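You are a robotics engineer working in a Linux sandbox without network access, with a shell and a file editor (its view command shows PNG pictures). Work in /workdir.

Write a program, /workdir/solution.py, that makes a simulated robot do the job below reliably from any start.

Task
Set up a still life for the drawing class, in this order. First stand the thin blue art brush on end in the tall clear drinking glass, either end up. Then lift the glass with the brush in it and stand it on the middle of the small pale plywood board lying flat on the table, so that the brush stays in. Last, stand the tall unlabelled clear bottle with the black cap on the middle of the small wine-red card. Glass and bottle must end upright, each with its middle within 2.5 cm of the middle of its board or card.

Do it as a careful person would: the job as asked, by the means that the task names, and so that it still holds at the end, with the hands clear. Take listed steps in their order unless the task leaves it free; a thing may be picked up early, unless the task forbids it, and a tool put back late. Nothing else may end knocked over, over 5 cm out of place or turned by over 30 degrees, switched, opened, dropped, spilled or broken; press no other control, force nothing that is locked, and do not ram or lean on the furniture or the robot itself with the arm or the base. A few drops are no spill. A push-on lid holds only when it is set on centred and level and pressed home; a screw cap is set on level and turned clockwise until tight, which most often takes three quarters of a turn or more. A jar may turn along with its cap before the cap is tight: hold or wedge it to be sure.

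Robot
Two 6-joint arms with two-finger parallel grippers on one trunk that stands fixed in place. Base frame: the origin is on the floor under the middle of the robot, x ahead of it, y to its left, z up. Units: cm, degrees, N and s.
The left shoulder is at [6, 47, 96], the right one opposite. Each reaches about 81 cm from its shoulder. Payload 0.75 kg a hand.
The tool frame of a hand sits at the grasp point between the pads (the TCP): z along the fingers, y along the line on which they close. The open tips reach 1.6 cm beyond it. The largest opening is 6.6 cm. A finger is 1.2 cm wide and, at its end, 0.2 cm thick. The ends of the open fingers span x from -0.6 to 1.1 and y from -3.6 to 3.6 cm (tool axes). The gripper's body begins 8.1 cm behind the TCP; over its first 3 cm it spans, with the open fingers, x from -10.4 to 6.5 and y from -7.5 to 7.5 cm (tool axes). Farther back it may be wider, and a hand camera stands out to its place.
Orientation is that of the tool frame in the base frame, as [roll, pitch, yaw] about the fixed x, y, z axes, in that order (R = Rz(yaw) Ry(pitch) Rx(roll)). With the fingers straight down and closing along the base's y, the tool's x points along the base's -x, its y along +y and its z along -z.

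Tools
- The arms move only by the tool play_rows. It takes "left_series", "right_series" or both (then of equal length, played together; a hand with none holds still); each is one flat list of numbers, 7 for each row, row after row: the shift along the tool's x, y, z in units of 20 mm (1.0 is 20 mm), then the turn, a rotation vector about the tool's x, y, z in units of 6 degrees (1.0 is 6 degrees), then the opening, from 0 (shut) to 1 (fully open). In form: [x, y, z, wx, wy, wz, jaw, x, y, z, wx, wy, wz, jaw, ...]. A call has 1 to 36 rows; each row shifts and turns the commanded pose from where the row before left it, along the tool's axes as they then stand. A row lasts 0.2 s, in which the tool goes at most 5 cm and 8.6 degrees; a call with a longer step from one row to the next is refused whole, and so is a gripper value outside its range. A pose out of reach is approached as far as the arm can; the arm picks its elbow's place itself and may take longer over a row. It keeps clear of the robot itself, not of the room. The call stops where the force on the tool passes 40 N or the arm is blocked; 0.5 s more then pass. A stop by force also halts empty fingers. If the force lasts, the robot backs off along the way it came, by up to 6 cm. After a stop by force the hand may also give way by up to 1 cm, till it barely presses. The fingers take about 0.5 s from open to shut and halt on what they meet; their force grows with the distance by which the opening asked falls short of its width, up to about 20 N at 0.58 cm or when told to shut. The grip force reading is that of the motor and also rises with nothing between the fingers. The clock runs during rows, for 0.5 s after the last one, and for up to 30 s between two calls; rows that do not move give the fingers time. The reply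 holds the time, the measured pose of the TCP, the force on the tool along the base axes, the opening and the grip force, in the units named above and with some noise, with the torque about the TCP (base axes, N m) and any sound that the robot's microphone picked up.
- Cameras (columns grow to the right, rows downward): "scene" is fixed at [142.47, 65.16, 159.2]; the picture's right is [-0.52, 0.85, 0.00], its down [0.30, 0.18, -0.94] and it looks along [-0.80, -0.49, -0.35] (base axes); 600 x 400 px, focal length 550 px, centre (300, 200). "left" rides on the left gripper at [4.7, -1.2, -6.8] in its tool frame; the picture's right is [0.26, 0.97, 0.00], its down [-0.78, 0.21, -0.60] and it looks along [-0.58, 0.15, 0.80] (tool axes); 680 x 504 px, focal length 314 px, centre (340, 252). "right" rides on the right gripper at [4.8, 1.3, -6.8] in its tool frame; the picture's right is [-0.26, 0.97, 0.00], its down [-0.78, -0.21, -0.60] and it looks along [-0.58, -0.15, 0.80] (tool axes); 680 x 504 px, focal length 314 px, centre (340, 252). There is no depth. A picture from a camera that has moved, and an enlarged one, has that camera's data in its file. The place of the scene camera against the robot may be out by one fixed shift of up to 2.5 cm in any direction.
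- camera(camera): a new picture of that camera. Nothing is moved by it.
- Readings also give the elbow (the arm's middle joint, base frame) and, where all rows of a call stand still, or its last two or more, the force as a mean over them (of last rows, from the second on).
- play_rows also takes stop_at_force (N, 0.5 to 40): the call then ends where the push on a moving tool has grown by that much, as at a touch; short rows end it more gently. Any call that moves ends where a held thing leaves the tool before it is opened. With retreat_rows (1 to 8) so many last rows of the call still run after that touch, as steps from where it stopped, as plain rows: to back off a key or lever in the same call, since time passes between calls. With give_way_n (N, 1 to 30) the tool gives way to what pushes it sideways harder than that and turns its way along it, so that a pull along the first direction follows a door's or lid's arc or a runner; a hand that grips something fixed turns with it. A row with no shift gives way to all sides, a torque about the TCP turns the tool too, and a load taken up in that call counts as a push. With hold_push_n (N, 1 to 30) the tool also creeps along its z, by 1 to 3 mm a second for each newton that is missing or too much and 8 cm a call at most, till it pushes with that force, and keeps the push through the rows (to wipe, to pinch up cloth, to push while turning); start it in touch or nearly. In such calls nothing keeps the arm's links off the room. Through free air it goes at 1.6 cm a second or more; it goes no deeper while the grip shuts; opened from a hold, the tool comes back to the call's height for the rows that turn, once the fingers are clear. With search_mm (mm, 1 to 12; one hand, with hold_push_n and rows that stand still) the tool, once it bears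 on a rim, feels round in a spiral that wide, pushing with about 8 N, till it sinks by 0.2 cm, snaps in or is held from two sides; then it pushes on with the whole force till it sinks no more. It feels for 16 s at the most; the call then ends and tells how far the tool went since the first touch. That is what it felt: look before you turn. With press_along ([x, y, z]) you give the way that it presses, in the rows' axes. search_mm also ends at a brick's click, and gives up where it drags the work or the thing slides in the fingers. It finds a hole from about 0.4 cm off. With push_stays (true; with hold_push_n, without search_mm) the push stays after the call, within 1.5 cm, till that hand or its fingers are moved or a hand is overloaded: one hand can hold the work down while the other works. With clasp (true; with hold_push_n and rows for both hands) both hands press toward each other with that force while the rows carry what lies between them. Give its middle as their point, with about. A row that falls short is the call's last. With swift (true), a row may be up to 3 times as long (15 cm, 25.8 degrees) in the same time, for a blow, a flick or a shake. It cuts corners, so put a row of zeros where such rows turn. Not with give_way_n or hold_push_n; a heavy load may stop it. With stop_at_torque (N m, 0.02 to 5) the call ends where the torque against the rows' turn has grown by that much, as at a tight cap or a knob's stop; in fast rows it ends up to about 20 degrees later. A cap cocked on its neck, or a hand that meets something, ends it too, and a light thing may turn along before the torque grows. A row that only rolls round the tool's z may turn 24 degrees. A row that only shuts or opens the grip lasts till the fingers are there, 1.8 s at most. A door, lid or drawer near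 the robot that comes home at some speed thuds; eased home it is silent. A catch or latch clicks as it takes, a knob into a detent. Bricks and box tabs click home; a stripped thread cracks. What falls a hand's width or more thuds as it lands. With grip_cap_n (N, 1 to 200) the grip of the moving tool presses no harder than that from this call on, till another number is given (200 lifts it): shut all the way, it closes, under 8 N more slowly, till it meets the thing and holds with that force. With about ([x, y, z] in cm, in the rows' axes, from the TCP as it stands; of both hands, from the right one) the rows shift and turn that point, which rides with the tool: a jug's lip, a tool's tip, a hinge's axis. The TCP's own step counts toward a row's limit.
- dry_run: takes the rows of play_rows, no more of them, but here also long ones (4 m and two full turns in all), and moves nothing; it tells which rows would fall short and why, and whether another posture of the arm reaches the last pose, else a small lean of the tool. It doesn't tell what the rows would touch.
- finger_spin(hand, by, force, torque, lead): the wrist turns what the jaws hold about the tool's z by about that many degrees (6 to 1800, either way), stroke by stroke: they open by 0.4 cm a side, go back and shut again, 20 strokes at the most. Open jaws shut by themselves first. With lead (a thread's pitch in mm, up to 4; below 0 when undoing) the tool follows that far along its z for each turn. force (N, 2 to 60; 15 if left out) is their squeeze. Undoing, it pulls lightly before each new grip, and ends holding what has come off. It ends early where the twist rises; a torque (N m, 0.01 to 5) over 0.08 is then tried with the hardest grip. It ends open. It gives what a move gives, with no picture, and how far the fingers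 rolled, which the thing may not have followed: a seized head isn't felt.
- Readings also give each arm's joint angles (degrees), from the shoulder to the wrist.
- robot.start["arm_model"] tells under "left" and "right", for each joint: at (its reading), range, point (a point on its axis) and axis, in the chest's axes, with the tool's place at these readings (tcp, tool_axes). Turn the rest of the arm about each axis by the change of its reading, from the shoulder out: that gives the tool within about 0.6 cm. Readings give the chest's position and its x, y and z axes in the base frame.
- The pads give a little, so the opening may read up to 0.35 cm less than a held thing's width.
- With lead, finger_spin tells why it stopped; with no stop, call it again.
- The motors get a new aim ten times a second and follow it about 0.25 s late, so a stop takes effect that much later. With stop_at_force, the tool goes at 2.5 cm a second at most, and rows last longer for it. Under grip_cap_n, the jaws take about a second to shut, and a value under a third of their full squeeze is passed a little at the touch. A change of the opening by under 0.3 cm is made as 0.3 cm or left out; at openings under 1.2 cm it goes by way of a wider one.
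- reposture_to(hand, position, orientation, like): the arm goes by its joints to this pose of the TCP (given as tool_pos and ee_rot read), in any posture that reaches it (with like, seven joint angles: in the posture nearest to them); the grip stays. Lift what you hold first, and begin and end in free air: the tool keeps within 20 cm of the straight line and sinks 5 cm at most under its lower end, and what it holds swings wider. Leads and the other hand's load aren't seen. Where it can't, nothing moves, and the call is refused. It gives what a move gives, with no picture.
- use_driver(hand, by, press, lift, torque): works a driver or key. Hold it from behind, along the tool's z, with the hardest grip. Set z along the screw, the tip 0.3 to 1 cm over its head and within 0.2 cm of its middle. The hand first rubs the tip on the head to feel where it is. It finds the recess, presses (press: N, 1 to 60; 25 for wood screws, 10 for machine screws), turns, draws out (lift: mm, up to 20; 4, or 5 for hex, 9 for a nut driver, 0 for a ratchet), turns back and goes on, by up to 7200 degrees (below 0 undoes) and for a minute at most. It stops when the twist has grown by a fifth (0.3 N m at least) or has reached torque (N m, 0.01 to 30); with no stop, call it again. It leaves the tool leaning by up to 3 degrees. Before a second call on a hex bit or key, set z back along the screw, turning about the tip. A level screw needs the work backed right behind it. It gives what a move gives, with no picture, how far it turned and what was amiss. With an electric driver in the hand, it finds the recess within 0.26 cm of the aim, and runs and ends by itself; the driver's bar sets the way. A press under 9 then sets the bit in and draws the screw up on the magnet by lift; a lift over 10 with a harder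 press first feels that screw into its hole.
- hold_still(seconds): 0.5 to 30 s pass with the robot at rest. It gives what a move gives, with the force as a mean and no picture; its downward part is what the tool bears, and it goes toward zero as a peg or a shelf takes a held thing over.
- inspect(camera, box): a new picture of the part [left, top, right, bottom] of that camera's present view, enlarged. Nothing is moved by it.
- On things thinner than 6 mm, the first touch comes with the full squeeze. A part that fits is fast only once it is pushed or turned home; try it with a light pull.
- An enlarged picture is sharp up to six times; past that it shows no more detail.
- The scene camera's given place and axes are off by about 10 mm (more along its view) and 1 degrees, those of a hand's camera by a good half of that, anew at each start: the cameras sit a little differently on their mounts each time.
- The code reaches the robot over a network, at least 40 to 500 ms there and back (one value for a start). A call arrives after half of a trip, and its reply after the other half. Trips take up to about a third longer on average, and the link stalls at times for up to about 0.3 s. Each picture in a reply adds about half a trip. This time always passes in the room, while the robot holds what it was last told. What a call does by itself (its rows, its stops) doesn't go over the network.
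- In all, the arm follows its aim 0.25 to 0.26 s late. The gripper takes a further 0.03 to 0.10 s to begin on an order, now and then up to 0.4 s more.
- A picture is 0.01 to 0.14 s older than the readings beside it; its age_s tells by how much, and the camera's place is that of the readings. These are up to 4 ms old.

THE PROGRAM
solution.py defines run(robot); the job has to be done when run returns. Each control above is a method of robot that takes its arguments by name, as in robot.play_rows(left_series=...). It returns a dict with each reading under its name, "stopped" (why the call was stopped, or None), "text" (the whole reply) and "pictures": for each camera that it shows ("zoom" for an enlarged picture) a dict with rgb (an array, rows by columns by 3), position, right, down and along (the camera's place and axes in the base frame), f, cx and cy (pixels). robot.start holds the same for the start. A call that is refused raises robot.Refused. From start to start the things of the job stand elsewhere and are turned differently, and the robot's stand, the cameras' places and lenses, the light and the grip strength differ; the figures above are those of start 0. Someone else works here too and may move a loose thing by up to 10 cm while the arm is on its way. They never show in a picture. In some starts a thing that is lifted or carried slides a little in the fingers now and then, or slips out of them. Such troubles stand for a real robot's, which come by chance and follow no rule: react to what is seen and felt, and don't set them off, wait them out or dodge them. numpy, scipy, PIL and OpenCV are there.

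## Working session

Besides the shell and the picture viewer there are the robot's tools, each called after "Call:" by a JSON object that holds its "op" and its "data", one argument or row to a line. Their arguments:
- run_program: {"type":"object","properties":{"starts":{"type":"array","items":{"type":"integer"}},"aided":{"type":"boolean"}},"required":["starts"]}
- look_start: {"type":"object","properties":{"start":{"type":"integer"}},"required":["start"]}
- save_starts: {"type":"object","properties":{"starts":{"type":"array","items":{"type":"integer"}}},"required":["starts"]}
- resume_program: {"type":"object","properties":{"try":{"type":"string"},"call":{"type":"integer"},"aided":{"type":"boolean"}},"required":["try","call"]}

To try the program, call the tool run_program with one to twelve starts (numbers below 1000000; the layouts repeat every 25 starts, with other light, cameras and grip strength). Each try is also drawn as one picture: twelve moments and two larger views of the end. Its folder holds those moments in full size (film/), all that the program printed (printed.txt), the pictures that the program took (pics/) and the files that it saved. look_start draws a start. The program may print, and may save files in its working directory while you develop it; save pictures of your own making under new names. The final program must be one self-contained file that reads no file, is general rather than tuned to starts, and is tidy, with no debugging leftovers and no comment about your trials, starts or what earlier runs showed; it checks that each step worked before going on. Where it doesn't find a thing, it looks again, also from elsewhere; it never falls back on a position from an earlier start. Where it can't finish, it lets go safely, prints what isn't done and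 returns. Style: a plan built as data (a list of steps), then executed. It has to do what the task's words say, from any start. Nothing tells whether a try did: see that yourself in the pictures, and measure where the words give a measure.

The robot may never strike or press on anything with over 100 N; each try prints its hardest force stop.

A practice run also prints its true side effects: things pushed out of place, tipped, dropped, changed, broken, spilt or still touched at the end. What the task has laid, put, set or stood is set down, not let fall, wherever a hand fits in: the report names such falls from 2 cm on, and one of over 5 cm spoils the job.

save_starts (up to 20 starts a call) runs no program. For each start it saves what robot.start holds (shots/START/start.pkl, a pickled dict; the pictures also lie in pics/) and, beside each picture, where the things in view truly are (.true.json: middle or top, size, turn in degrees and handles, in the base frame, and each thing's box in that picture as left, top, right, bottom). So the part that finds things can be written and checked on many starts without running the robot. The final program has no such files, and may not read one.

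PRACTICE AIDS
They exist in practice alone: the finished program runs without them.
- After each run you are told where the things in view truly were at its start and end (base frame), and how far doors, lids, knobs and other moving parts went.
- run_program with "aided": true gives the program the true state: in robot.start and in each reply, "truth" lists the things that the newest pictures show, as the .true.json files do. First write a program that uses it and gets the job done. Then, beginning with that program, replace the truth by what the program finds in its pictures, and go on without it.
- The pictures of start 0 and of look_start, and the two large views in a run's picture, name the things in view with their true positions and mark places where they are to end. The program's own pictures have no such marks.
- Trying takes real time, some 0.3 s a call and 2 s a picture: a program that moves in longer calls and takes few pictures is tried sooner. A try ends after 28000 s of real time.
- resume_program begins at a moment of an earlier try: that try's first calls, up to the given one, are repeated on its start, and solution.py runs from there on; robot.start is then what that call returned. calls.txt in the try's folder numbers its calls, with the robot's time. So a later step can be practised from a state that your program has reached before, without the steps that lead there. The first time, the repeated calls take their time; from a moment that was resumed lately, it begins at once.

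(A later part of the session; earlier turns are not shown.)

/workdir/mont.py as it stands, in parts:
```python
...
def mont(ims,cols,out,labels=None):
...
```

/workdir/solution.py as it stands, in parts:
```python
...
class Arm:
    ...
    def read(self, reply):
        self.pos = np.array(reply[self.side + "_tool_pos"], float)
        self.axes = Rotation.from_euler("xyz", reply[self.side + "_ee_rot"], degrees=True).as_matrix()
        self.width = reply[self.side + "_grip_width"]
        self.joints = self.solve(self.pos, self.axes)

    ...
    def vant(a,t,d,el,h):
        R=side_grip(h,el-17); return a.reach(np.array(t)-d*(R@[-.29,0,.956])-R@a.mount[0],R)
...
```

```bash
cd /workdir; cat src/3_arm.py; sed -n '/^def run/,$p' solution.py; cat mont.py; cat fing2.py
```

```text
# ---------------------------------------------------------------- the arms

class Arm:
    """One arm: its kinematics, its camera, and moves that make up for the joints' friction."""

    LOW = np.array([-170.0, -90.0, 8.0, -165.0, 12.0, -165.0])     # keeps the wrist off its singularity
    HIGH = np.array([170.0, 64.0, 165.0, 165.0, 121.0, 165.0])
    SLACK = np.array([0.25, 0.9, 0.5, 0.3, 0.25, 0.3])             # how far each joint trails its aim
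    BODY = np.vstack([                                             # points on the gripper, tool frame
        lattice([-3, 3], np.linspace(-7.5, 7.5, 7), [-8.1, -10.5]),
        lattice([-6, -8.2, -10.4], [-2.4, 0, 2.4], [-10.3, -14.5]),
        lattice([6.6], [-2.4, 0, 2.4], [-6.5, -9]),
        lattice([-3, 3], [-3, 3], [-13, -16, -19, -22])])

    def __init__(self, robot, side):
        self.robot, self.side = robot, side
        model = robot.start["arm_model"][side]
        _, shoulder, _, elbow, _, wrist, _ = np.array(model["point"])
        self.shoulder = shoulder + robot.start["chest position"]
        self.links = [np.linalg.norm(v) for v in (elbow - shoulder, wrist - elbow, model["tcp"] - wrist)]
        self.bend = np.degrees(np.arctan2(elbow[0] - shoulder[0], elbow[2] - shoulder[2])) - model["at"][1]
        self.jaw = 1.0
        self.load = None                    # points of what is held, tool frame
        self.bias = np.zeros(6)             # aim less reading, friction apart
        self.sense = np.zeros(6)            # the way that each joint last went
        self.read(robot.start)
        self.aim = self.joints
        picture = robot.start["pictures"][side]
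        self.mount = (self.axes.T @ (picture["position"] - self.pos), self.axes.T @ View.axes_of(picture))
        self.lens = self.mount              # the camera's place and axes against the real fingers

    def read(self, reply):
        self.pos = np.array(reply[self.side + "_tool_pos"], float)
        self.axes = Rotation.from_euler("xyz", reply[self.side + "_ee_rot"], degrees=True).as_matrix()
        self.width = reply[self.side + "_grip_width"]
        self.joints = self.solve(self.pos, self.axes)

    def forward(self, joints):
        """Tool place, tool axes, elbow and wrist for one posture or for many."""
        waist, shoulder, elbow, twist, tilt, roll = np.transpose(joints)
        upper = turn("ZY", waist, shoulder + self.bend)
        fore = turn("ZY", waist, shoulder + elbow)
        axes = fore @ turn("ZYZ", twist, tilt, roll)
        elbow_at = self.shoulder + self.links[0] * upper[..., 2]
        wrist_at = elbow_at + self.links[1] * fore[..., 2]
        return wrist_at + self.links[2] * axes[..., 2], axes, elbow_at, wrist_at

    def solve(self, pos, axes):
        """Joints for a pose, with no regard to their ranges."""
        upper, fore, hand = self.links
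        wrist = pos - hand * axes[:, 2] - self.shoulder
        span = np.linalg.norm(wrist)
        lean = np.degrees(np.arccos(wrist[2] / span))
        cosines = (span ** 2 + np.array([1, -1]) * (upper ** 2 - fore ** 2)) / (2 * span * np.array([upper, fore]))
        back, ahead = np.degrees(np.arccos(np.clip(cosines, -1, 1)))
        rest = turn("ZY", bearing(wrist), lean + ahead).T @ axes
        return np.array([bearing(wrist), lean - back - self.bend, back + ahead + self.bend, bearing(rest[:, 2]),
                         np.degrees(np.arccos(np.clip(rest[2, 2], -1, 1))), bearing([-rest[2, 0], rest[2, 1]])])

    def reach(self, pos, axes, spare=0.0):
        """Joints for a pose, or None unless the arm gets there with some centimetres and degrees to spare."""
        wrist = pos - self.links[2] * axes[:, 2] - self.shoulder
        if np.linalg.norm(wrist) > self.links[0] + self.links[1] - 0.3 - spare or np.hypot(*wrist[:2]) < 11 + spare:
            return None
        joints = self.solve(pos, axes)
        return joints if np.all((joints >= self.LOW + 3 * spare) & (joints <= self.HIGH - 3 * spare)) else None

    def line(self, start, end, spare=0.0):
        """Postures along the straight way between two poses, or None if the arm can't follow it."""
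        rotation = Rotation.from_matrix(end[1] @ start[1].T).as_rotvec(degrees=True)
        count = int(max(np.linalg.norm(end[0] - start[0]) / 2, np.linalg.norm(rotation) / 5)) + 1
        path = [self.solve(*start)]
        for share in np.arange(1, count + 1) / count:
            joints = self.reach(start[0] + share * (end[0] - start[0]), spin(share * rotation) @ start[1], spare)
            if joints is None or np.abs(joints - path[-1]).max() > 40:
                return None
            path.append(joints)

    def hull(self, postures, load=None):
        """Points on the fingers, gripper, forearm and load for each posture."""
        pos, axes, elbow, wrist = self.forward(np.atleast_2d(postures))
        half = self.jaw * OPENING / 2
        fingers = [(x * wide, y * (half + thick), z) for x in (-1, 1) for y in (-1, 1)
                   for wide, thick, z in ((0.6, 0.1, 1.6), (1.4, 1.4, -1.5), (2.2, 2.8, -5.0))]
        points = np.vstack([self.BODY, fingers] + ([] if load is None else [load]))
        forearm = elbow[:, None] + (wrist - elbow)[:, None] * np.linspace(0, 0.9, 9)[:, None] - 3.5 * UP
        return np.concatenate([pos[:, None] + points @ axes.transpose(0, 2, 1), forearm], axis=1)

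    def play(self, rows):
        """Play rows of shift and turn with the present jaw order."""
        for first in range(0, len(rows), 36):
            series = [float(value) for row in rows[first:first + 36] for value in (*row, self.jaw)]
            reply = self.robot.play_rows(**{self.side + "_series": series})
            self.read(reply)
            if reply["stopped"] or "out of reach" in reply["text"]:
                self.aim, self.sense = self.joints + self.bias, np.zeros(6)
                raise Trouble(f"the {self.side} arm was stopped: {reply['stopped'] or 'out of reach'}")

    def follow(self, path, speed=1.0, free=True):
        """Go through postures, easing in and out.  Off free air, what falls short is not made up for."""
        path = np.vstack([self.joints, path[1:]])
        pos, axes, _, _ = self.forward(path)
        turns = np.degrees(Rotation.from_matrix(axes[:-1].transpose(0, 2, 1) @ axes[1:]).magnitude())
        effort = np.max([np.linalg.norm(np.diff(pos, axis=0), axis=1) / 3.6, turns / 6.0,
                         np.abs(np.diff(path, axis=0)).max(axis=1) / 10.0], axis=0)
        marks = np.r_[0, np.cumsum(effort + 1e-6)] / speed
        count = int(np.ceil(marks[-1])) + 2
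        pace = np.minimum(np.minimum(np.arange(count) + 0.5, count - 0.5 - np.arange(count)) / 2, 1)
        stops = np.cumsum(pace) / pace.sum() * marks[-1]
        steps = np.transpose([np.interp(stops, marks, joint) for joint in path.T])
        aims, turning_point = [self.aim], self.joints
        for step in steps:
            going = np.abs(step - turning_point) > 0.12
            self.sense = np.where(going, np.sign(step - turning_point), self.sense)
            turning_point = np.where(going, step, turning_point)
            aims.append(step + self.bias + self.sense * self.SLACK)
        self.aim = aims[-1]
        self.play(self.rows_through(np.array(aims)))
        if free:
            self.bias = self.bias + 0.7 * np.clip(path[-1] - self.joints, -3, 3)

    def rows_through(self, aims):
        pos, axes, _, _ = self.forward(aims)
        rows = []
        for k in range(len(aims) - 1):
            shift = axes[k].T @ (pos[k + 1] - pos[k])
            rotation = Rotation.from_matrix(axes[k].T @ axes[k + 1]).as_rotvec(degrees=True)
            parts = int(max(np.linalg.norm(shift) / 4.9, np.linalg.norm(rotation) / 8.4)) + 1
            rows += [np.r_[spin(rotation * part / parts).T @ shift / 2, rotation / 6] / parts for part in range(parts)]
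        return rows

    def glide(self, pos, axes=None, speed=0.5, within=None, free=True):
        """Go straight to a pose; with a tolerance, nudge the tool until it reads that near."""
        axes = self.axes if axes is None else axes
        for _ in range(4):
            path = self.line((self.pos, self.axes), (pos, axes))
            if path is None:
                raise Trouble(f"the {self.side} arm can't get to {np.round(pos)}")
            self.follow(path, speed, free)
            if within is None or np.linalg.norm(self.pos - pos) < within:
                return

    def set_jaw(self, width):
        self.jaw = width / OPENING
        self.play(np.zeros((3, 6)))

    def look(self):
        picture = self.robot.camera(camera=self.side)["pictures"][self.side]
        self.axes = View.axes_of(picture) @ self.mount[1].T
        self.pos = picture["position"] - self.axes @ self.mount[0]
        self.joints = self.solve(self.pos, self.axes)
        return View(picture, (self.pos, self.axes), self.lens, self.width)


def run(robot):
    log=[]; rng=np.random.default_rng(int(abs(robot.start['pictures']['scene']['position'][0])*100))
    T={t['name']:t for t in robot.start['truth']}
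    g=np.array(T['tall glass']['centre']); b=np.array(T['drawing ink bottle']['centre']); br=T['art brush']
    arms={s:Arm(robot,s) for s in('right','left')}
    cyl=[(g[0],g[1],3.3,105),(b[0],b[1],3.3,113.2)]
    def clear(a,Q):
        P=a.hull(Q).reshape(-1,3); c=P[:,2].min()-90
        for x,y,r,top in cyl: c=min(c,np.hypot(np.maximum(np.hypot(P[:,0]-x,P[:,1]-y)-r,0),np.maximum(P[:,2]-top,0)).min())
        o=arms['left' if a.side=='right' else 'right']; O=o.hull(o.joints)[0]
        return min(c,np.linalg.norm(P[::3,None]-O[::2],axis=2).min()-6)
    def go(a,q,m=3):
        if q is None: return False
        for via in [None]+[(a.joints+q)/2+np.array([0,-d,-d/3,0,0,0]) for d in(10,20,35)]:
            Q=np.linspace(a.joints,q,20) if via is None else np.vstack([np.linspace(a.joints,via,12),np.linspace(via,q,12)[1:]])
            if clear(a,Q)>m:
                a.follow(Q); p=a.forward(q)[0]; print(a.side[0],(a.pos-p).round(2),a.bias.round(1)); return True
        return False
    def snap(tag,a): log.append((tag,a.side,a.look().raw))
    def vant(a,t,d,el,h):
        R=side_grip(h,el-17); return a.reach(np.array(t)-d*(R@[-.29,0,.956])-R@a.mount[0],R)
    R_,L_=arms['right'],arms['left']
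    if go(R_,vant(R_,[53,-25,92],50,55,0)): snap('survey',R_)
    if go(L_,vant(L_,[56,20,94],54,55,0)): snap('survey',L_)
    qs={s:a.joints for s,a in arms.items()}
    for a,o,h,tag in((R_,g,102,'glass'),(L_,b,110.5,'bottle')):
        rad=bearing(o-a.shoulder)
        for beta in rng.permutation([22,-22,35,-35,55,-55]):
            R=side_grip(rad+beta,13); f=along(rad+beta)
            Q=[a.reach(np.array([o[0],o[1],h+dz])-f*back,R) for back,dz in((16,10),(10,3),(6.5,0))]
            if all(q is not None and clear(a,q)>1.8 for q in Q): break
        else: print('no approach');continue
        for q,t in zip(Q,'abc'):
            if go(a,q,1.5): snap(tag+t,a)
        go(a,Q[0],1.0); go(a,qs[a.side])
    for a,t,d,el,tag in((L_,[g[0],g[1],103],36,38,'obsglass'),(L_,T['rough plywood blank']['centre'],42,48,'obsboard'),(R_,[b[0],b[1],99],48,45,'obsbottle')):
        rad=bearing(np.array(t)-a.shoulder)
        for beta in rng.permutation([22,-22,35,-35,10,-10]):
            if go(a,vant(a,t,d,el,rad+beta)): snap(tag,a);break
        else: print('no',tag)
        if tag!='obsglass': go(a,qs[a.side])
    d=along(br['yaw']); c=np.array(br['centre'])
    if d@(c-R_.shoulder)<0:d=-d
    for phi in(10,20,30):
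        R=turn('ZY',bearing(d),180-phi); p=c-d*5.5
        if go(R_,R_.reach(p-R[:,2]*12,R),2): snap('brush',R_);break
    pickle.dump((robot.start,log),open('log.pkl','wb'))
import sys,pickle,numpy as np
from PIL import Image,ImageDraw
def mont(ims,cols,out,labels=None):
    w=max(i.width for i in ims);h=max(i.height for i in ims)
    rows=(len(ims)+cols-1)//cols
    M=Image.new('RGB',(w*cols,h*rows))
    for k,i in enumerate(ims):
        i=i.copy()
        if labels: ImageDraw.Draw(i).text((3,3),str(labels[k]),fill=(255,255,0))
        M.paste(i,((k%cols)*w,(k//cols)*h))
    M.save(out)
if __name__=='__main__':
    for n,rng in enumerate([range(0,9),range(9,18),range(18,25)]):
        ims=[Image.fromarray(pickle.load(open(f'shots/{s}/start.pkl','rb'))['pictures']['scene']['rgb']) for s in rng]
        mont(ims,3,f'v/scenes{n}.png',list(rng))
from calib1 import *
np.set_printoptions(suppress=True,linewidth=200,precision=2)
data=[]
def add(im,pic,r,side):
    p,R=pose(r,side); data.append(dict(g=gaussian_filter(np.log(im+30.),0.8),pic=pic,cp=R.T@(pic['position']-p),cR=R.T@camR(pic),w=r[side+'_grip_width'],side=side))
for s in (0,4,12):
    st,log=pickle.load(open(f'runs/004_start{s}/log.pkl','rb'))
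    for side in('right','left'):
        L=[l for l in log if l[0]==side]
        add(np.median(np.sort([l[2]['pictures'][side]['rgb'].mean(2) for l in L],0)[-6:],0),L[0][2]['pictures'][side],L[0][1],side)
for s in range(25):
    st=pickle.load(open(f'shots/{s}/start.pkl','rb'))
    for side in('right','left'): add(st['pictures'][side]['rgb'].mean(2),st['pictures'][side],st,side)
def model(sh,d,m):
    ax,bx,cx,cy,dx,t0,dy,by=sh; P=[];N=[]
    for s in(1,-1):
        y=d['w']/2; V=np.array([[cx,s*(y+cy),-4],[ax,s*(y+t0),1.6],[bx,s*(y+by),1.6],[dx,s*(y+dy),-4],[ax,s*y,1.6]])
        for a,b,t in((0,1,np.linspace(.45,.95,10)),(4,2,np.linspace(.2,.8,6)),(2,3,np.linspace(.05,.7,10))):
            R=Rot.from_rotvec(np.radians(m[3:])).as_matrix()@d['cR']
            u=proj(d['pic'],d['cp']+m[:3],R,V[a]+(V[b]-V[a])*t[:,None]); e=u[-1]-u[0]; e/=np.linalg.norm(e)
            P.append(u);N.append(np.tile(s*np.array([-e[1],e[0]]),(len(t),1)))
    return np.vstack(P),np.vstack(N)
sh=np.array([.68,-.4,2.1,1.5,-1.3,0,0,0])
def samp(g,U): return map_coordinates(g,[U[...,1],U[...,0]],order=1,mode='nearest')
def contrast(d,U,N,o): return np.clip(samp(d['g'],U+o*N)-samp(d['g'],U-o*N),-.3,.7)
for d in data:
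    best=(-9,None)
    for dz in(-1,-.5,0,.5,1):
        U,N=model(sh,d,np.array([0,0,dz,0,0,0])); G=np.mgrid[-60:61:3,-60:61:3].reshape(2,-1).T
        sc=contrast(d,U+G[:,None],N,5).mean(1)
        if sc.max()>best[0]: best=(sc.max(),U+G[sc.argmax()])
    d['m']=np.r_[least_squares(lambda m:(model(sh,d,np.r_[m,0,0,0])[0]-best[1]).ravel(),np.zeros(3)).x,0,0,0]; d['sc']=best[0]
print(np.array([d['sc'] for d in data]))
data=[d for d in data if d['sc']>0.45]
for span in(10,6,3,2):
    for d in data:
        U,N=model(sh,d,d['m']); s=np.arange(-span,span+.1,.25); c=np.array([samp(np.exp(d['g']),U+(o+.7)*N)-samp(np.exp(d['g']),U+(o-.7)*N) for o in s])
        d['U']=U+s[c.argmax(0)][:,None]*N; d['N']=N; d['ok']=c.max(0)>15
    def r1(sh,d,m): return np.r_[((model(sh,d,m)[0]-d['U'])*d['N']).sum(1)*d['ok'],m[:3]/.6*.5,m[3:]/.6*.5]
    sp=np.zeros((len(data)*58,8+6*len(data)));sp[:,:8]=1
    for i in range(len(data)): sp[58*i:58*i+58,8+6*i:14+6*i]=1
    o=least_squares(lambda x:np.concatenate([r1(x[:8],d,x[8+6*i:14+6*i]) for i,d in enumerate(data)]),np.r_[sh,np.concatenate([d['m'] for d in data])],jac_sparsity=sp,loss='soft_l1',max_nfev=60,x_scale="jac")
    sh=o.x[:8]
    for i,d in enumerate(data): d['m']=o.x[8+6*i:14+6*i]
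    print(sh,np.median(abs(o.fun)))
for side in('left','right'):
    M=np.array([d['m'] for d in data if d['side']==side]); print(side,len(M),M.mean(0),M.std(0),abs(M).max(0))
print([d['m'] for d in data[:6]])
```

```bash
cd /workdir; cat > showlog.py <<'E'
import sys,pickle
from mont import *
st,log=pickle.load(open(sys.argv[1],'rb'))
ims=[Image.fromarray(l[2][0]['rgb']) for l in log]
mont(ims,3,'v/a.png',[l[0]+l[1] for l in log])
print([l[0] for l in log]); print(log[0][2][0].keys())
E
python3 showlog.py runs/007_start25/log.pkl
```

```text
['survey', 'survey', 'glassa', 'glassb', 'glassc', 'bottlea', 'bottleb', 'bottlec', 'obsglass', 'obsboard', 'obsbottle', 'brush']
dict_keys(['position', 'right', 'down', 'along', 'f', 'cx', 'cy', 'age_s', 'rgb'])
```

View /workdir/v/a.png

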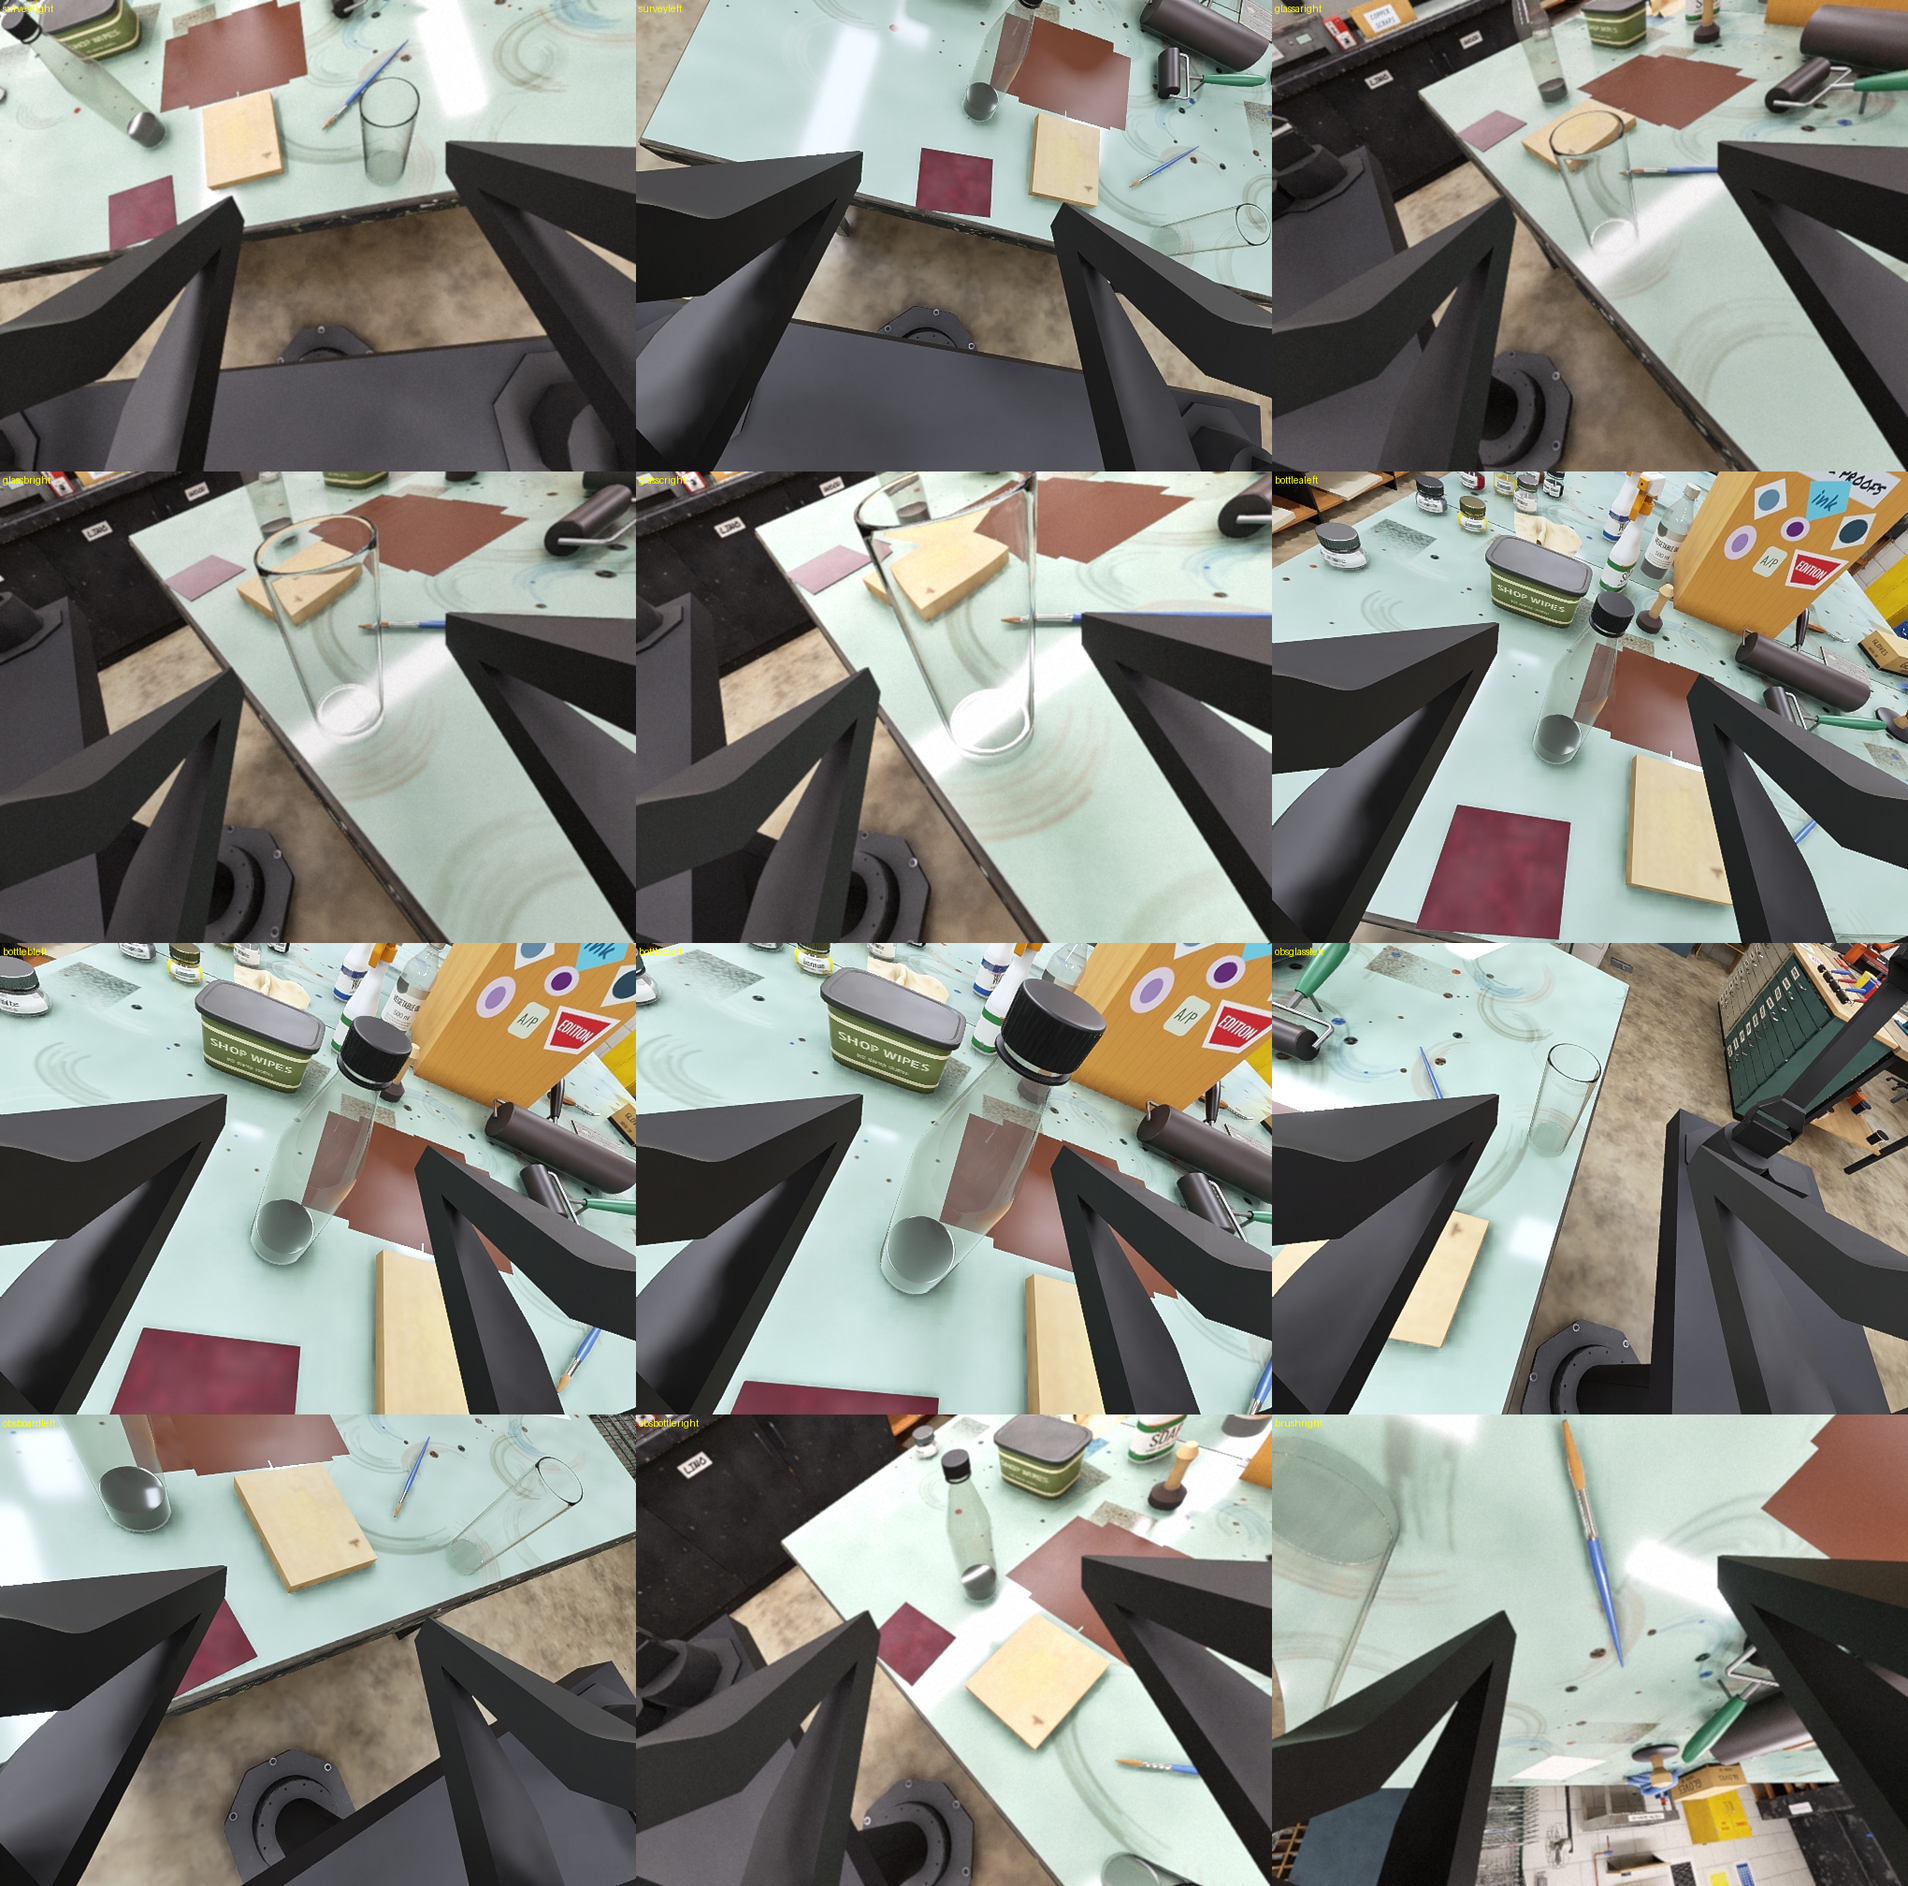

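```bash
cd /workdir; python3 - <<'E'
s=open('solution.py').read()
s=s.replace("; print(a.side[0],(a.pos-p).round(2),a.bias.round(1)); return True","; return True")
s=s.replace("vant(R_,[53,-25,92],50,55,0)","vant(R_,[54,-25,94],52,54,0)").replace("vant(L_,[56,20,94],54,55,0)","vant(L_,[58,21,100],50,46,0)")
s=s.replace("((16,10),(10,3),(6.5,0))","((16,10),(10,4),(6.5,2))")
open('solution.py','w').write(s); open('collect.py','w').write(s)
E
head -12 solution.py; grep -n pickle solution.py
```

```text
"""Set up a still life: brush into the glass, glass onto the board, bottle onto the card.

The arms' readings are off by about a centimetre and a few degrees, so every fine move is steered
by pictures: a hand that grips watches the thing against its own fingertips, and the other hand
watches whatever is being put in or set down.  Units are cm and degrees, in the base frame.
"""
from dataclasses import dataclass, replace
from itertools import product

import cv2
import numpy as np
from scipy.optimize import least_squares
229:import pickle
276:    pickle.dump((robot.start,log),open('log.pkl','wb'))
```

Call:
{"op": "run_program", "data": {
  "starts": [28,29,30,31,32,33,34,35,36,37,38],
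  "aided": true
}}

```text
start 28: the program ran to its end; ended at 100 s after 32 calls; force stops 0; side effects: none; picture: runs/008_start28/film.png
truly, at the start (base frame, cm): art brush middle [61.4, -34.4, 90.5], turned -150.0 degrees; tall glass middle [45.2, -25.3, 97.5], turned 141.0 degrees; rough plywood blank middle [46.2, -4.4, 90.9], turned 92.0 degrees; drawing ink bottle middle [63.5, 30.5, 101.4], turned -49.0 degrees; book cover board middle [44.1, 14.0, 90.1], turned 178.0 degrees; lid middle [63.5, 30.5, 112.3], turned -49.0 degrees
truly, at the end (base frame, cm): art brush middle [61.4, -34.4, 90.5], turned -150.0 degrees; tall glass middle [45.2, -25.3, 97.5], turned 141.0 degrees; rough plywood blank middle [46.2, -4.4, 90.9], turned 92.0 degrees; drawing ink bottle middle [63.5, 30.5, 101.4], turned -49.0 degrees; book cover board middle [44.1, 14.0, 90.1], turned 178.0 degrees; lino brayer middle [82.9, -30.6, 94.0], turned -88.0 degrees; lino brayer roller middle [82.5, -21.4, 92.0], turned to -4.0 degrees (shut 0.0, open 360.0); lid middle [63.5, 30.5, 112.3], turned -49.0 degrees; wide brayer roller middle [95.5, -28.5, 93.6], turned to -1.5 degrees (shut 0.0, open 360.0); thin printing paper middle [80.0, -74.0, 90.0], its own corners [[71.5, -81.6, 90.0], [85.3, -84.1, 90.0], [88.5, -66.4, 90.0], [74.7, -63.9, 90.0]], 100% lying open
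truly, parts that move: lino brayer roller turns from 0 (shut) to 360 (open) degrees: -4 at the start, -4 to -4 on the way, -4 at the end; wide brayer roller turns from 0 (shut) to 360 (open) degrees: -1.5 at the start, -1.5 to -1.5 on the way, -1.5 at the end
no obsbottle

start 29: the program ran to its end; ended at 88 s after 32 calls; force stops 0; side effects: none; picture: runs/008_start29/film.png
truly, at the start (base frame, cm): art brush middle [64.0, -30.1, 90.5], turned 53.0 degrees; tall glass middle [55.5, -14.7, 97.5], turned -132.0 degrees; rough plywood blank middle [53.5, 6.3, 90.9], turned 67.0 degrees; drawing ink bottle middle [58.7, 34.3, 101.4], turned 12.0 degrees; book cover board middle [46.5, 29.8, 90.1], turned 3.0 degrees; lid middle [58.7, 34.3, 112.3], turned 12.0 degrees
truly, at the end (base frame, cm): art brush middle [64.0, -30.1, 90.5], turned 53.0 degrees; tall glass middle [55.5, -14.7, 97.5], turned -132.0 degrees; rough plywood blank middle [53.5, 6.3, 90.9], turned 67.0 degrees; drawing ink bottle middle [58.7, 34.3, 101.4], turned 12.0 degrees; book cover board middle [46.5, 29.8, 90.1], turned 3.0 degrees; lino brayer middle [82.9, -25.6, 94.0], turned -88.0 degrees; lino brayer roller middle [82.5, -16.4, 92.0], turned to -4.0 degrees (shut 0.0, open 360.0); lid middle [58.7, 34.3, 112.3], turned 12.0 degrees; wide brayer roller middle [95.5, -23.5, 93.6], turned to -1.5 degrees (shut 0.0, open 360.0); baren middle [95.0, -53.0, 93.5], turned -90.0 degrees
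truly, parts that move: lino brayer roller turns from 0 (shut) to 360 (open) degrees: -4 at the start, -4 to -4 on the way, -4 at the end; wide brayer roller turns from 0 (shut) to 360 (open) degrees: -1.5 at the start, -1.5 to -1.5 on the way, -1.5 at the end
no obsbottle

start 30: the program ran to its end; ended at 135 s after 36 calls; force stops 0; side effects: none; picture: runs/008_start30/film.png
truly, at the start (base frame, cm): art brush middle [66.3, -26.2, 90.5], turned 129.0 degrees; tall glass middle [52.7, -10.8, 97.5], turned 90.0 degrees; rough plywood blank middle [59.3, 2.6, 90.9], turned 10.0 degrees; drawing ink bottle middle [69.3, 20.7, 101.4], turned -164.0 degrees; book cover board middle [53.9, 21.0, 90.1], turned 104.0 degrees
truly, at the end (base frame, cm): art brush middle [66.3, -26.2, 90.5], turned 129.0 degrees; tall glass middle [52.7, -10.8, 97.5], turned 90.0 degrees; rough plywood blank middle [59.3, 2.6, 90.9], turned 10.0 degrees; drawing ink bottle middle [69.3, 20.7, 101.4], turned -164.0 degrees; book cover board middle [53.9, 21.0, 90.1], turned 104.0 degrees
truly, parts that move: lino brayer roller turns from 0 (shut) to 360 (open) degrees: -4 at the start, -4 to -4 on the way, -4 at the end

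start 31: the program ran to its end; ended at 118 s after 34 calls; force stops 0; side effects: none; picture: runs/008_start31/film.png
truly, at the start (base frame, cm): art brush middle [59.8, -24.8, 90.5], turned -133.0 degrees; tall glass middle [46.0, -25.1, 97.5], turned -56.0 degrees; rough plywood blank middle [52.5, -2.6, 90.9], turned 31.0 degrees; drawing ink bottle middle [54.1, 23.1, 101.4], turned -84.0 degrees; book cover board middle [47.0, 13.2, 90.1], turned -90.0 degrees; lid middle [54.1, 23.1, 112.3], turned -84.0 degrees
truly, at the end (base frame, cm): art brush middle [59.8, -24.8, 90.5], turned -133.0 degrees; tall glass middle [46.0, -25.1, 97.5], turned -56.0 degrees; rough plywood blank middle [52.5, -2.6, 90.9], turned 31.0 degrees; drawing ink bottle middle [54.1, 23.1, 101.4], turned -84.0 degrees; book cover board middle [47.0, 13.2, 90.1], turned -90.0 degrees; lid middle [54.1, 23.1, 112.3], turned -84.0 degrees
truly, parts that move: lino brayer roller turns from 0 (shut) to 360 (open) degrees: -4 at the start, -4 to -4 on the way, -4 at the end

start 32: the program ran to its end; ended at 95 s after 34 calls; force stops 0; side effects: none; picture: runs/008_start32/film.png
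truly, at the start (base frame, cm): art brush middle [60.5, -37.8, 90.5], turned -7.0 degrees; tall glass middle [48.7, -19.4, 97.5], turned -25.0 degrees; rough plywood blank middle [51.0, -4.9, 90.9], turned -180.0 degrees; drawing ink bottle middle [69.4, 12.2, 101.4], turned 23.0 degrees; book cover board middle [46.8, 20.9, 90.1], turned -84.0 degrees
truly, at the end (base frame, cm): art brush middle [60.5, -37.8, 90.5], turned -7.0 degrees; tall glass middle [48.7, -19.4, 97.5], turned -25.0 degrees; rough plywood blank middle [51.0, -4.9, 90.9], turned -180.0 degrees; drawing ink bottle middle [69.4, 12.2, 101.4], turned 23.0 degrees; book cover board middle [46.8, 20.9, 90.1], turned -84.0 degrees; lino brayer middle [82.9, -20.6, 94.0], turned -88.0 degrees; thin printing paper middle [80.0, -64.0, 90.0], its own corners [[71.5, -71.6, 90.0], [85.3, -74.1, 90.0], [88.5, -56.4, 90.0], [74.7, -53.9, 90.0]], 100% lying open; lino brayer roller middle [82.5, -11.4, 92.0], turned to -4.0 degrees (shut 0.0, open 360.0); baren middle [95.0, -48.0, 93.5], turned -90.0 degrees
truly, parts that move: lino brayer roller turns from 0 (shut) to 360 (open) degrees: -4 at the start, -4 to -4 on the way, -4 at the end; soap spray bottle trigger turns from 0 (shut) to 20 (open) degrees: -0 at the start, -0 to -0 on the way, -0 at the end

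start 33: the program ran to its end; ended at 92 s after 32 calls; force stops 0; side effects: none; picture: runs/008_start33/film.png
truly, at the start (base frame, cm): art brush middle [64.8, -34.1, 90.5], turned 73.0 degrees; tall glass middle [54.9, -26.7, 97.5], turned -83.0 degrees; rough plywood blank middle [63.0, -8.5, 90.9], turned 85.0 degrees; drawing ink bottle middle [65.0, 28.7, 101.4], turned 42.0 degrees; book cover board middle [49.7, 17.5, 90.1], turned -168.0 degrees; lid middle [65.0, 28.7, 112.3], turned 42.0 degrees
truly, at the end (base frame, cm): art brush middle [64.8, -34.1, 90.5], turned 73.0 degrees; tall glass middle [54.9, -26.7, 97.5], turned -83.0 degrees; rough plywood blank middle [63.0, -8.5, 90.9], turned 85.0 degrees; drawing ink bottle middle [65.0, 28.7, 101.4], turned 42.0 degrees; book cover board middle [49.7, 17.5, 90.1], turned -168.0 degrees; lino brayer middle [87.9, -20.6, 94.0], turned -88.0 degrees; lino brayer roller middle [87.5, -11.4, 92.0], turned to -4.0 degrees (shut 0.0, open 360.0); lid middle [65.0, 28.7, 112.3], turned 42.0 degrees
truly, parts that move: lino brayer roller turns from 0 (shut) to 360 (open) degrees: -4 at the start, -4 to -4 on the way, -4 at the end
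no obsbottle

start 34: the program ran to its end; ended at 99 s after 33 calls; force stops 0; side effects: none; picture: runs/008_start34/film.png
truly, at the start (base frame, cm): art brush middle [52.0, -40.6, 90.5], turned 115.0 degrees; tall glass middle [47.5, -22.0, 97.5], turned -99.0 degrees; rough plywood blank middle [50.4, -8.6, 90.9], turned -15.0 degrees; drawing ink bottle middle [55.0, 24.6, 101.4], turned -95.0 degrees; book cover board middle [54.1, 10.7, 90.1], turned 35.0 degrees; lid middle [55.0, 24.6, 112.3], turned -95.0 degrees
truly, at the end (base frame, cm): art brush middle [52.0, -40.6, 90.5], turned 115.0 degrees; tall glass middle [47.5, -22.0, 97.5], turned -99.0 degrees; rough plywood blank middle [50.4, -8.6, 90.9], turned -15.0 degrees; drawing ink bottle middle [55.0, 24.6, 101.4], turned -95.0 degrees; book cover board middle [54.1, 10.7, 90.1], turned 35.0 degrees; lid middle [55.0, 24.6, 112.3], turned -95.0 degrees; lino brayer middle [82.9, -30.6, 94.0], turned -88.0 degrees; lino brayer roller middle [82.5, -21.4, 92.0], turned to -4.0 degrees (shut 0.0, open 360.0)
truly, parts that move: lino brayer roller turns from 0 (shut) to 360 (open) degrees: -4 at the start, -4 to -4 on the way, -4 at the end
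no obsboard

start 35: the program ran to its end; ended at 85 s after 32 calls; force stops 0; side effects: none; picture: runs/008_start35/film.png
truly, at the start (base frame, cm): art brush middle [50.1, -19.0, 90.5], turned 32.0 degrees; tall glass middle [42.6, -5.2, 97.5], turned -11.0 degrees; rough plywood blank middle [46.3, 12.0, 90.9], turned 11.0 degrees; drawing ink bottle middle [60.7, 32.8, 101.4], turned -63.0 degrees; book cover board middle [47.2, 32.3, 90.1], turned -16.0 degrees; lid middle [60.7, 32.8, 112.3], turned -63.0 degrees
truly, at the end (base frame, cm): art brush middle [50.1, -19.0, 90.5], turned 32.0 degrees; tall glass middle [42.6, -5.2, 97.5], turned -11.0 degrees; rough plywood blank middle [46.3, 12.0, 90.9], turned 11.0 degrees; drawing ink bottle middle [60.7, 32.8, 101.4], turned -63.0 degrees; book cover board middle [47.2, 32.3, 90.1], turned -16.0 degrees; lino brayer middle [82.9, -25.6, 94.0], turned -88.0 degrees; lid middle [60.7, 32.8, 112.3], turned -63.0 degrees; lino brayer roller middle [82.5, -16.4, 92.0], turned to -4.0 degrees (shut 0.0, open 360.0)
truly, parts that move: lino brayer roller turns from 0 (shut) to 360 (open) degrees: -4 at the start, -4 to -4 on the way, -4 at the end
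no obsbottle

start 36: the program ran to its end; ended at 123 s after 34 calls; force stops 0; side effects: none; picture: runs/008_start36/film.png
truly, at the start (base frame, cm): art brush middle [58.3, -31.4, 90.5], turned -20.0 degrees; tall glass middle [49.9, -11.7, 97.5], turned 81.0 degrees; rough plywood blank middle [51.1, 7.0, 90.9], turned 141.0 degrees; drawing ink bottle middle [71.8, 30.6, 101.4], turned -32.0 degrees; book cover board middle [44.6, 24.9, 90.1], turned -2.0 degrees
truly, at the end (base frame, cm): art brush middle [58.3, -31.4, 90.5], turned -20.0 degrees; tall glass middle [49.9, -11.7, 97.5], turned 81.0 degrees; rough plywood blank middle [51.1, 7.0, 90.9], turned 141.0 degrees; drawing ink bottle middle [71.8, 30.6, 101.4], turned -32.0 degrees; book cover board middle [44.6, 24.9, 90.1], turned -2.0 degrees; lino brayer middle [82.9, -25.6, 94.0], turned -88.0 degrees; lino brayer roller middle [82.5, -16.4, 92.0], turned to -4.0 degrees (shut 0.0, open 360.0); wide brayer roller middle [95.5, -23.5, 93.6], turned to -1.5 degrees (shut 0.0, open 360.0)
truly, parts that move: lino brayer roller turns from 0 (shut) to 360 (open) degrees: -4 at the start, -4 to -4 on the way, -4 at the end; soap spray bottle trigger turns from 0 (shut) to 20 (open) degrees: -0 at the start, -0 to -0 on the way, -0 at the end; wide brayer roller turns from 0 (shut) to 360 (open) degrees: -1.5 at the start, -1.5 to -1.5 on the way, -1.5 at the end
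no obsbottle

start 37: the program ran to its end; ended at 78 s after 30 calls; force stops 0; side effects: none; picture: runs/008_start37/film.png
truly, at the start (base frame, cm): art brush middle [61.6, -37.4, 90.5], turned 89.0 degrees; tall glass middle [51.8, -29.8, 97.5], turned 46.0 degrees; rough plywood blank middle [57.7, -10.7, 90.9], turned 162.0 degrees; drawing ink bottle middle [59.6, 8.3, 101.4], turned -27.0 degrees; book cover board middle [49.7, 22.7, 90.1], turned -60.0 degrees
truly, at the end (base frame, cm): art brush middle [61.6, -37.4, 90.5], turned 89.0 degrees; tall glass middle [51.8, -29.8, 97.5], turned 46.0 degrees; rough plywood blank middle [57.7, -10.7, 90.9], turned 162.0 degrees; drawing ink bottle middle [59.6, 8.3, 101.4], turned -27.0 degrees; book cover board middle [49.7, 22.7, 90.1], turned -60.0 degrees; lid middle [59.6, 8.3, 112.3], turned -27.0 degrees
truly, parts that move: lino brayer roller turns from 0 (shut) to 360 (open) degrees: -4 at the start, -4 to -4 on the way, -4 at the end

start 38: the program ran to its end; ended at 111 s after 34 calls; force stops 0; side effects: none; picture: runs/008_start38/film.png
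truly, at the start (base frame, cm): art brush middle [58.8, -25.9, 90.5], turned -142.0 degrees; tall glass middle [59.0, -7.5, 97.5], turned 174.0 degrees; rough plywood blank middle [50.3, 7.7, 90.9], turned 98.0 degrees; drawing ink bottle middle [60.6, 33.6, 101.4], turned 157.0 degrees; book cover board middle [47.1, 28.6, 90.1], turned -163.0 degrees; lid middle [60.6, 33.6, 112.3], turned 156.0 degrees
truly, at the end (base frame, cm): art brush middle [58.8, -25.9, 90.5], turned -142.0 degrees; tall glass middle [59.0, -7.5, 97.5], turned 174.0 degrees; rough plywood blank middle [50.3, 7.7, 90.9], turned 98.0 degrees; drawing ink bottle middle [60.6, 33.6, 101.4], turned 157.0 degrees; book cover board middle [47.1, 28.6, 90.1], turned -163.0 degrees; lino brayer middle [82.9, -15.6, 94.0], turned -88.0 degrees; lino brayer roller middle [82.5, -6.4, 92.0], turned to -4.0 degrees (shut 0.0, open 360.0); lid middle [60.6, 33.6, 112.3], turned 156.0 degrees; thin printing paper middle [80.0, -59.0, 90.0], its own corners [[71.5, -66.6, 90.0], [85.3, -69.1, 90.0], [88.5, -51.4, 90.0], [74.7, -48.9, 90.0]], 100% lying open; baren middle [95.0, -43.0, 93.5], turned -90.0 degrees
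truly, parts that move: lino brayer roller turns from 0 (shut) to 360 (open) degrees: -4 at the start, -4 to -4 on the way, -4 at the end; wide brayer roller turns from 0 (shut) to 360 (open) degrees: -1.5 at the start, -1.5 to -1.5 on the way, -1.5 at the end
no obsbottle
```

```bash
cd /workdir; cat > data.py <<'E'
import glob,pickle,numpy as np
def load(pat='runs/00[78]_start*/log.pkl'):
    out=[]
    for f in sorted(glob.glob(pat)):
        st,log=pickle.load(open(f,'rb')); out.append((int(f.split('start')[1].split('/')[0]),st,log))
    return out
def proj(pic,P):
    d=np.array(P,float)-pic['position']; z=d@pic['along']
    return np.stack([pic['cx']+pic['f']*(d@pic['right'])/z,pic['cy']+pic['f']*(d@pic['down'])/z],-1)
E
python3 - <<'E'
from data import *
from mont import *
D=load()
ims=[];lab=[]
for s,st,log in D:
    T={t['name']:t for t in st['truth']}; g=np.array(T['tall glass']['centre'])
    for tag,side,raw in log:
        if (tag,side) in(('survey','right'),('obsglass','left')):
            u=proj(raw[0],g+[0,0,2]); ims.append(Image.fromarray(raw[0]['rgb']).crop((u[0]-80,u[1]-80,u[0]+80,u[1]+80)).resize((270,270),Image.BICUBIC)); lab.append(f'{s}{tag}')
mont(ims,7,'v/a.png',lab)
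E
```

```text
(no output)
```

View /workdir/v/a.png

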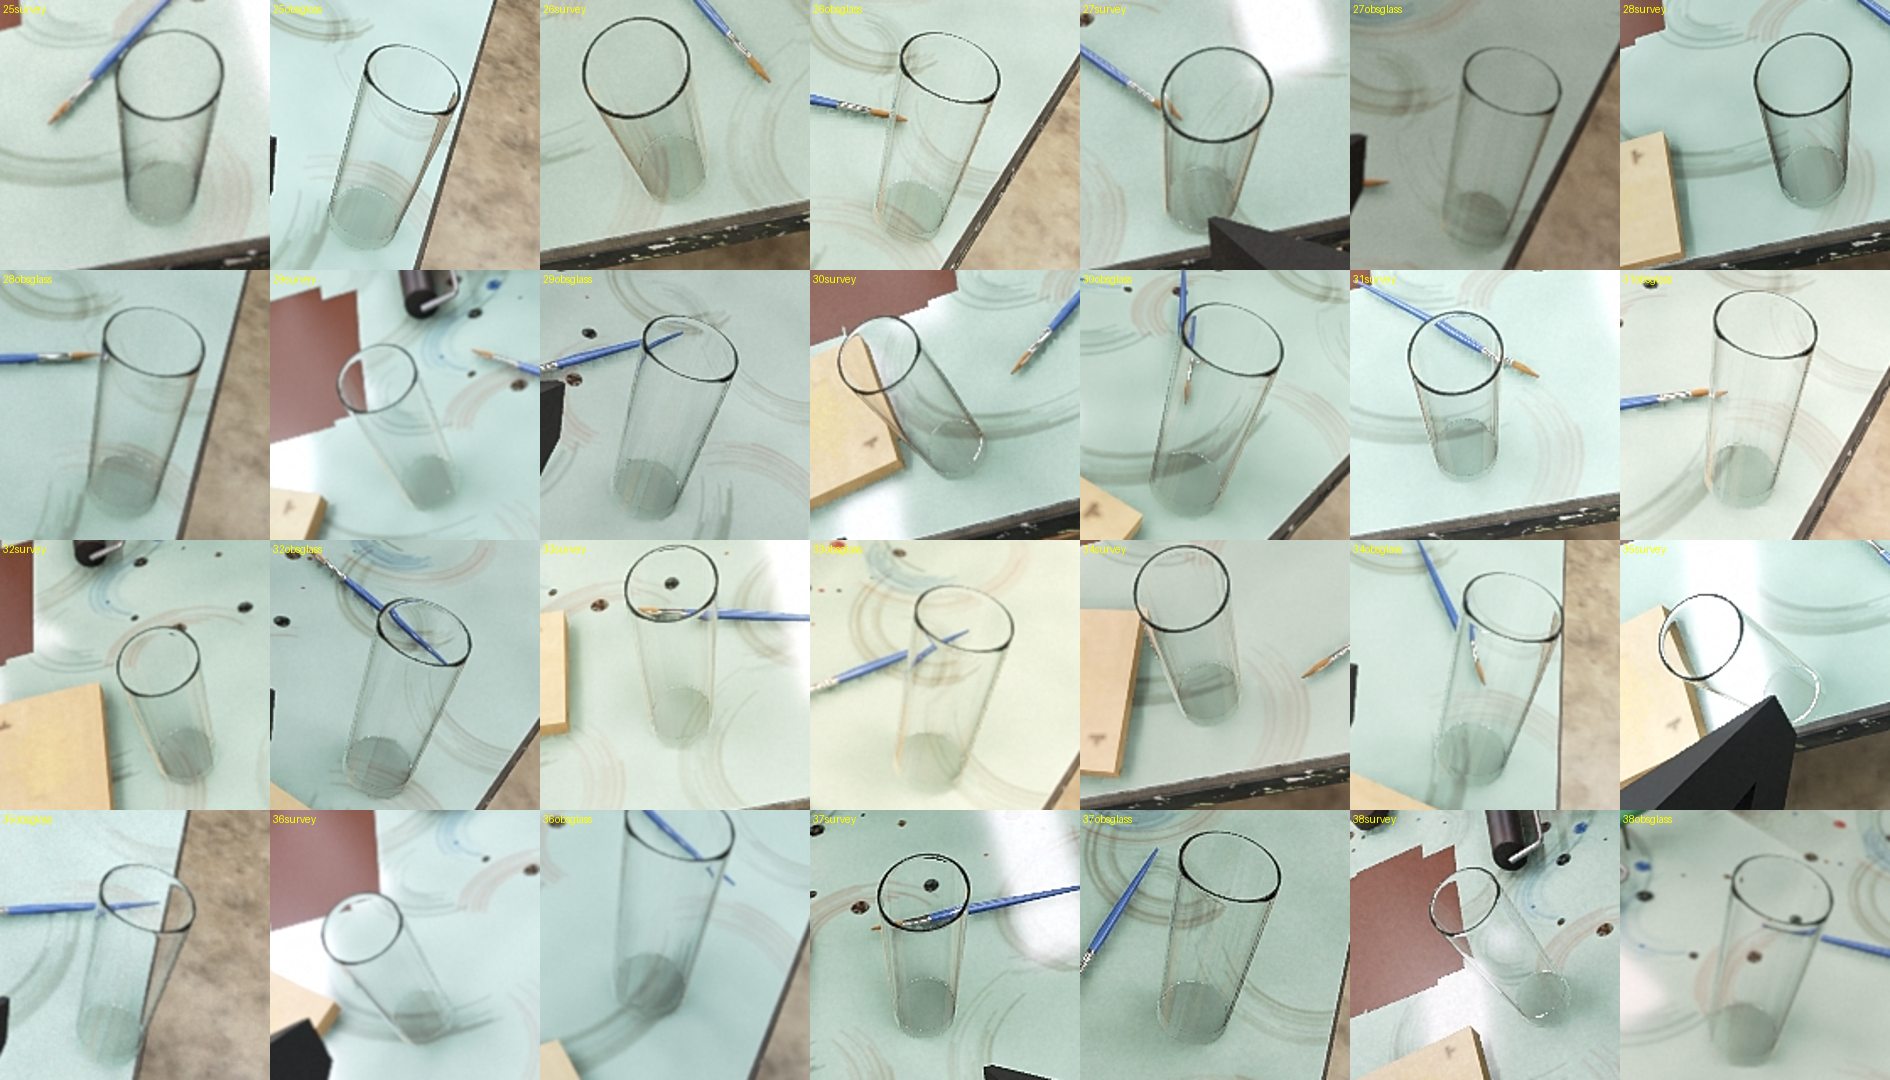

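```bash
cd /workdir; python3 - <<'E'
from data import *
from mont import *
D=load()
ims=[];lab=[]
for s,st,log in D[2:]:
    for tag,side,raw in log:
        if tag=='glassb' or tag=='bottleb':
            ims.append(Image.fromarray(raw[0]['rgb']).crop((200,0,520,380))); lab.append(f'{s}{tag}')
mont(ims[0::2]+ims[1::2],6,'v/a.png',lab[0::2]+lab[1::2])
E
```

```text
(no output)
```

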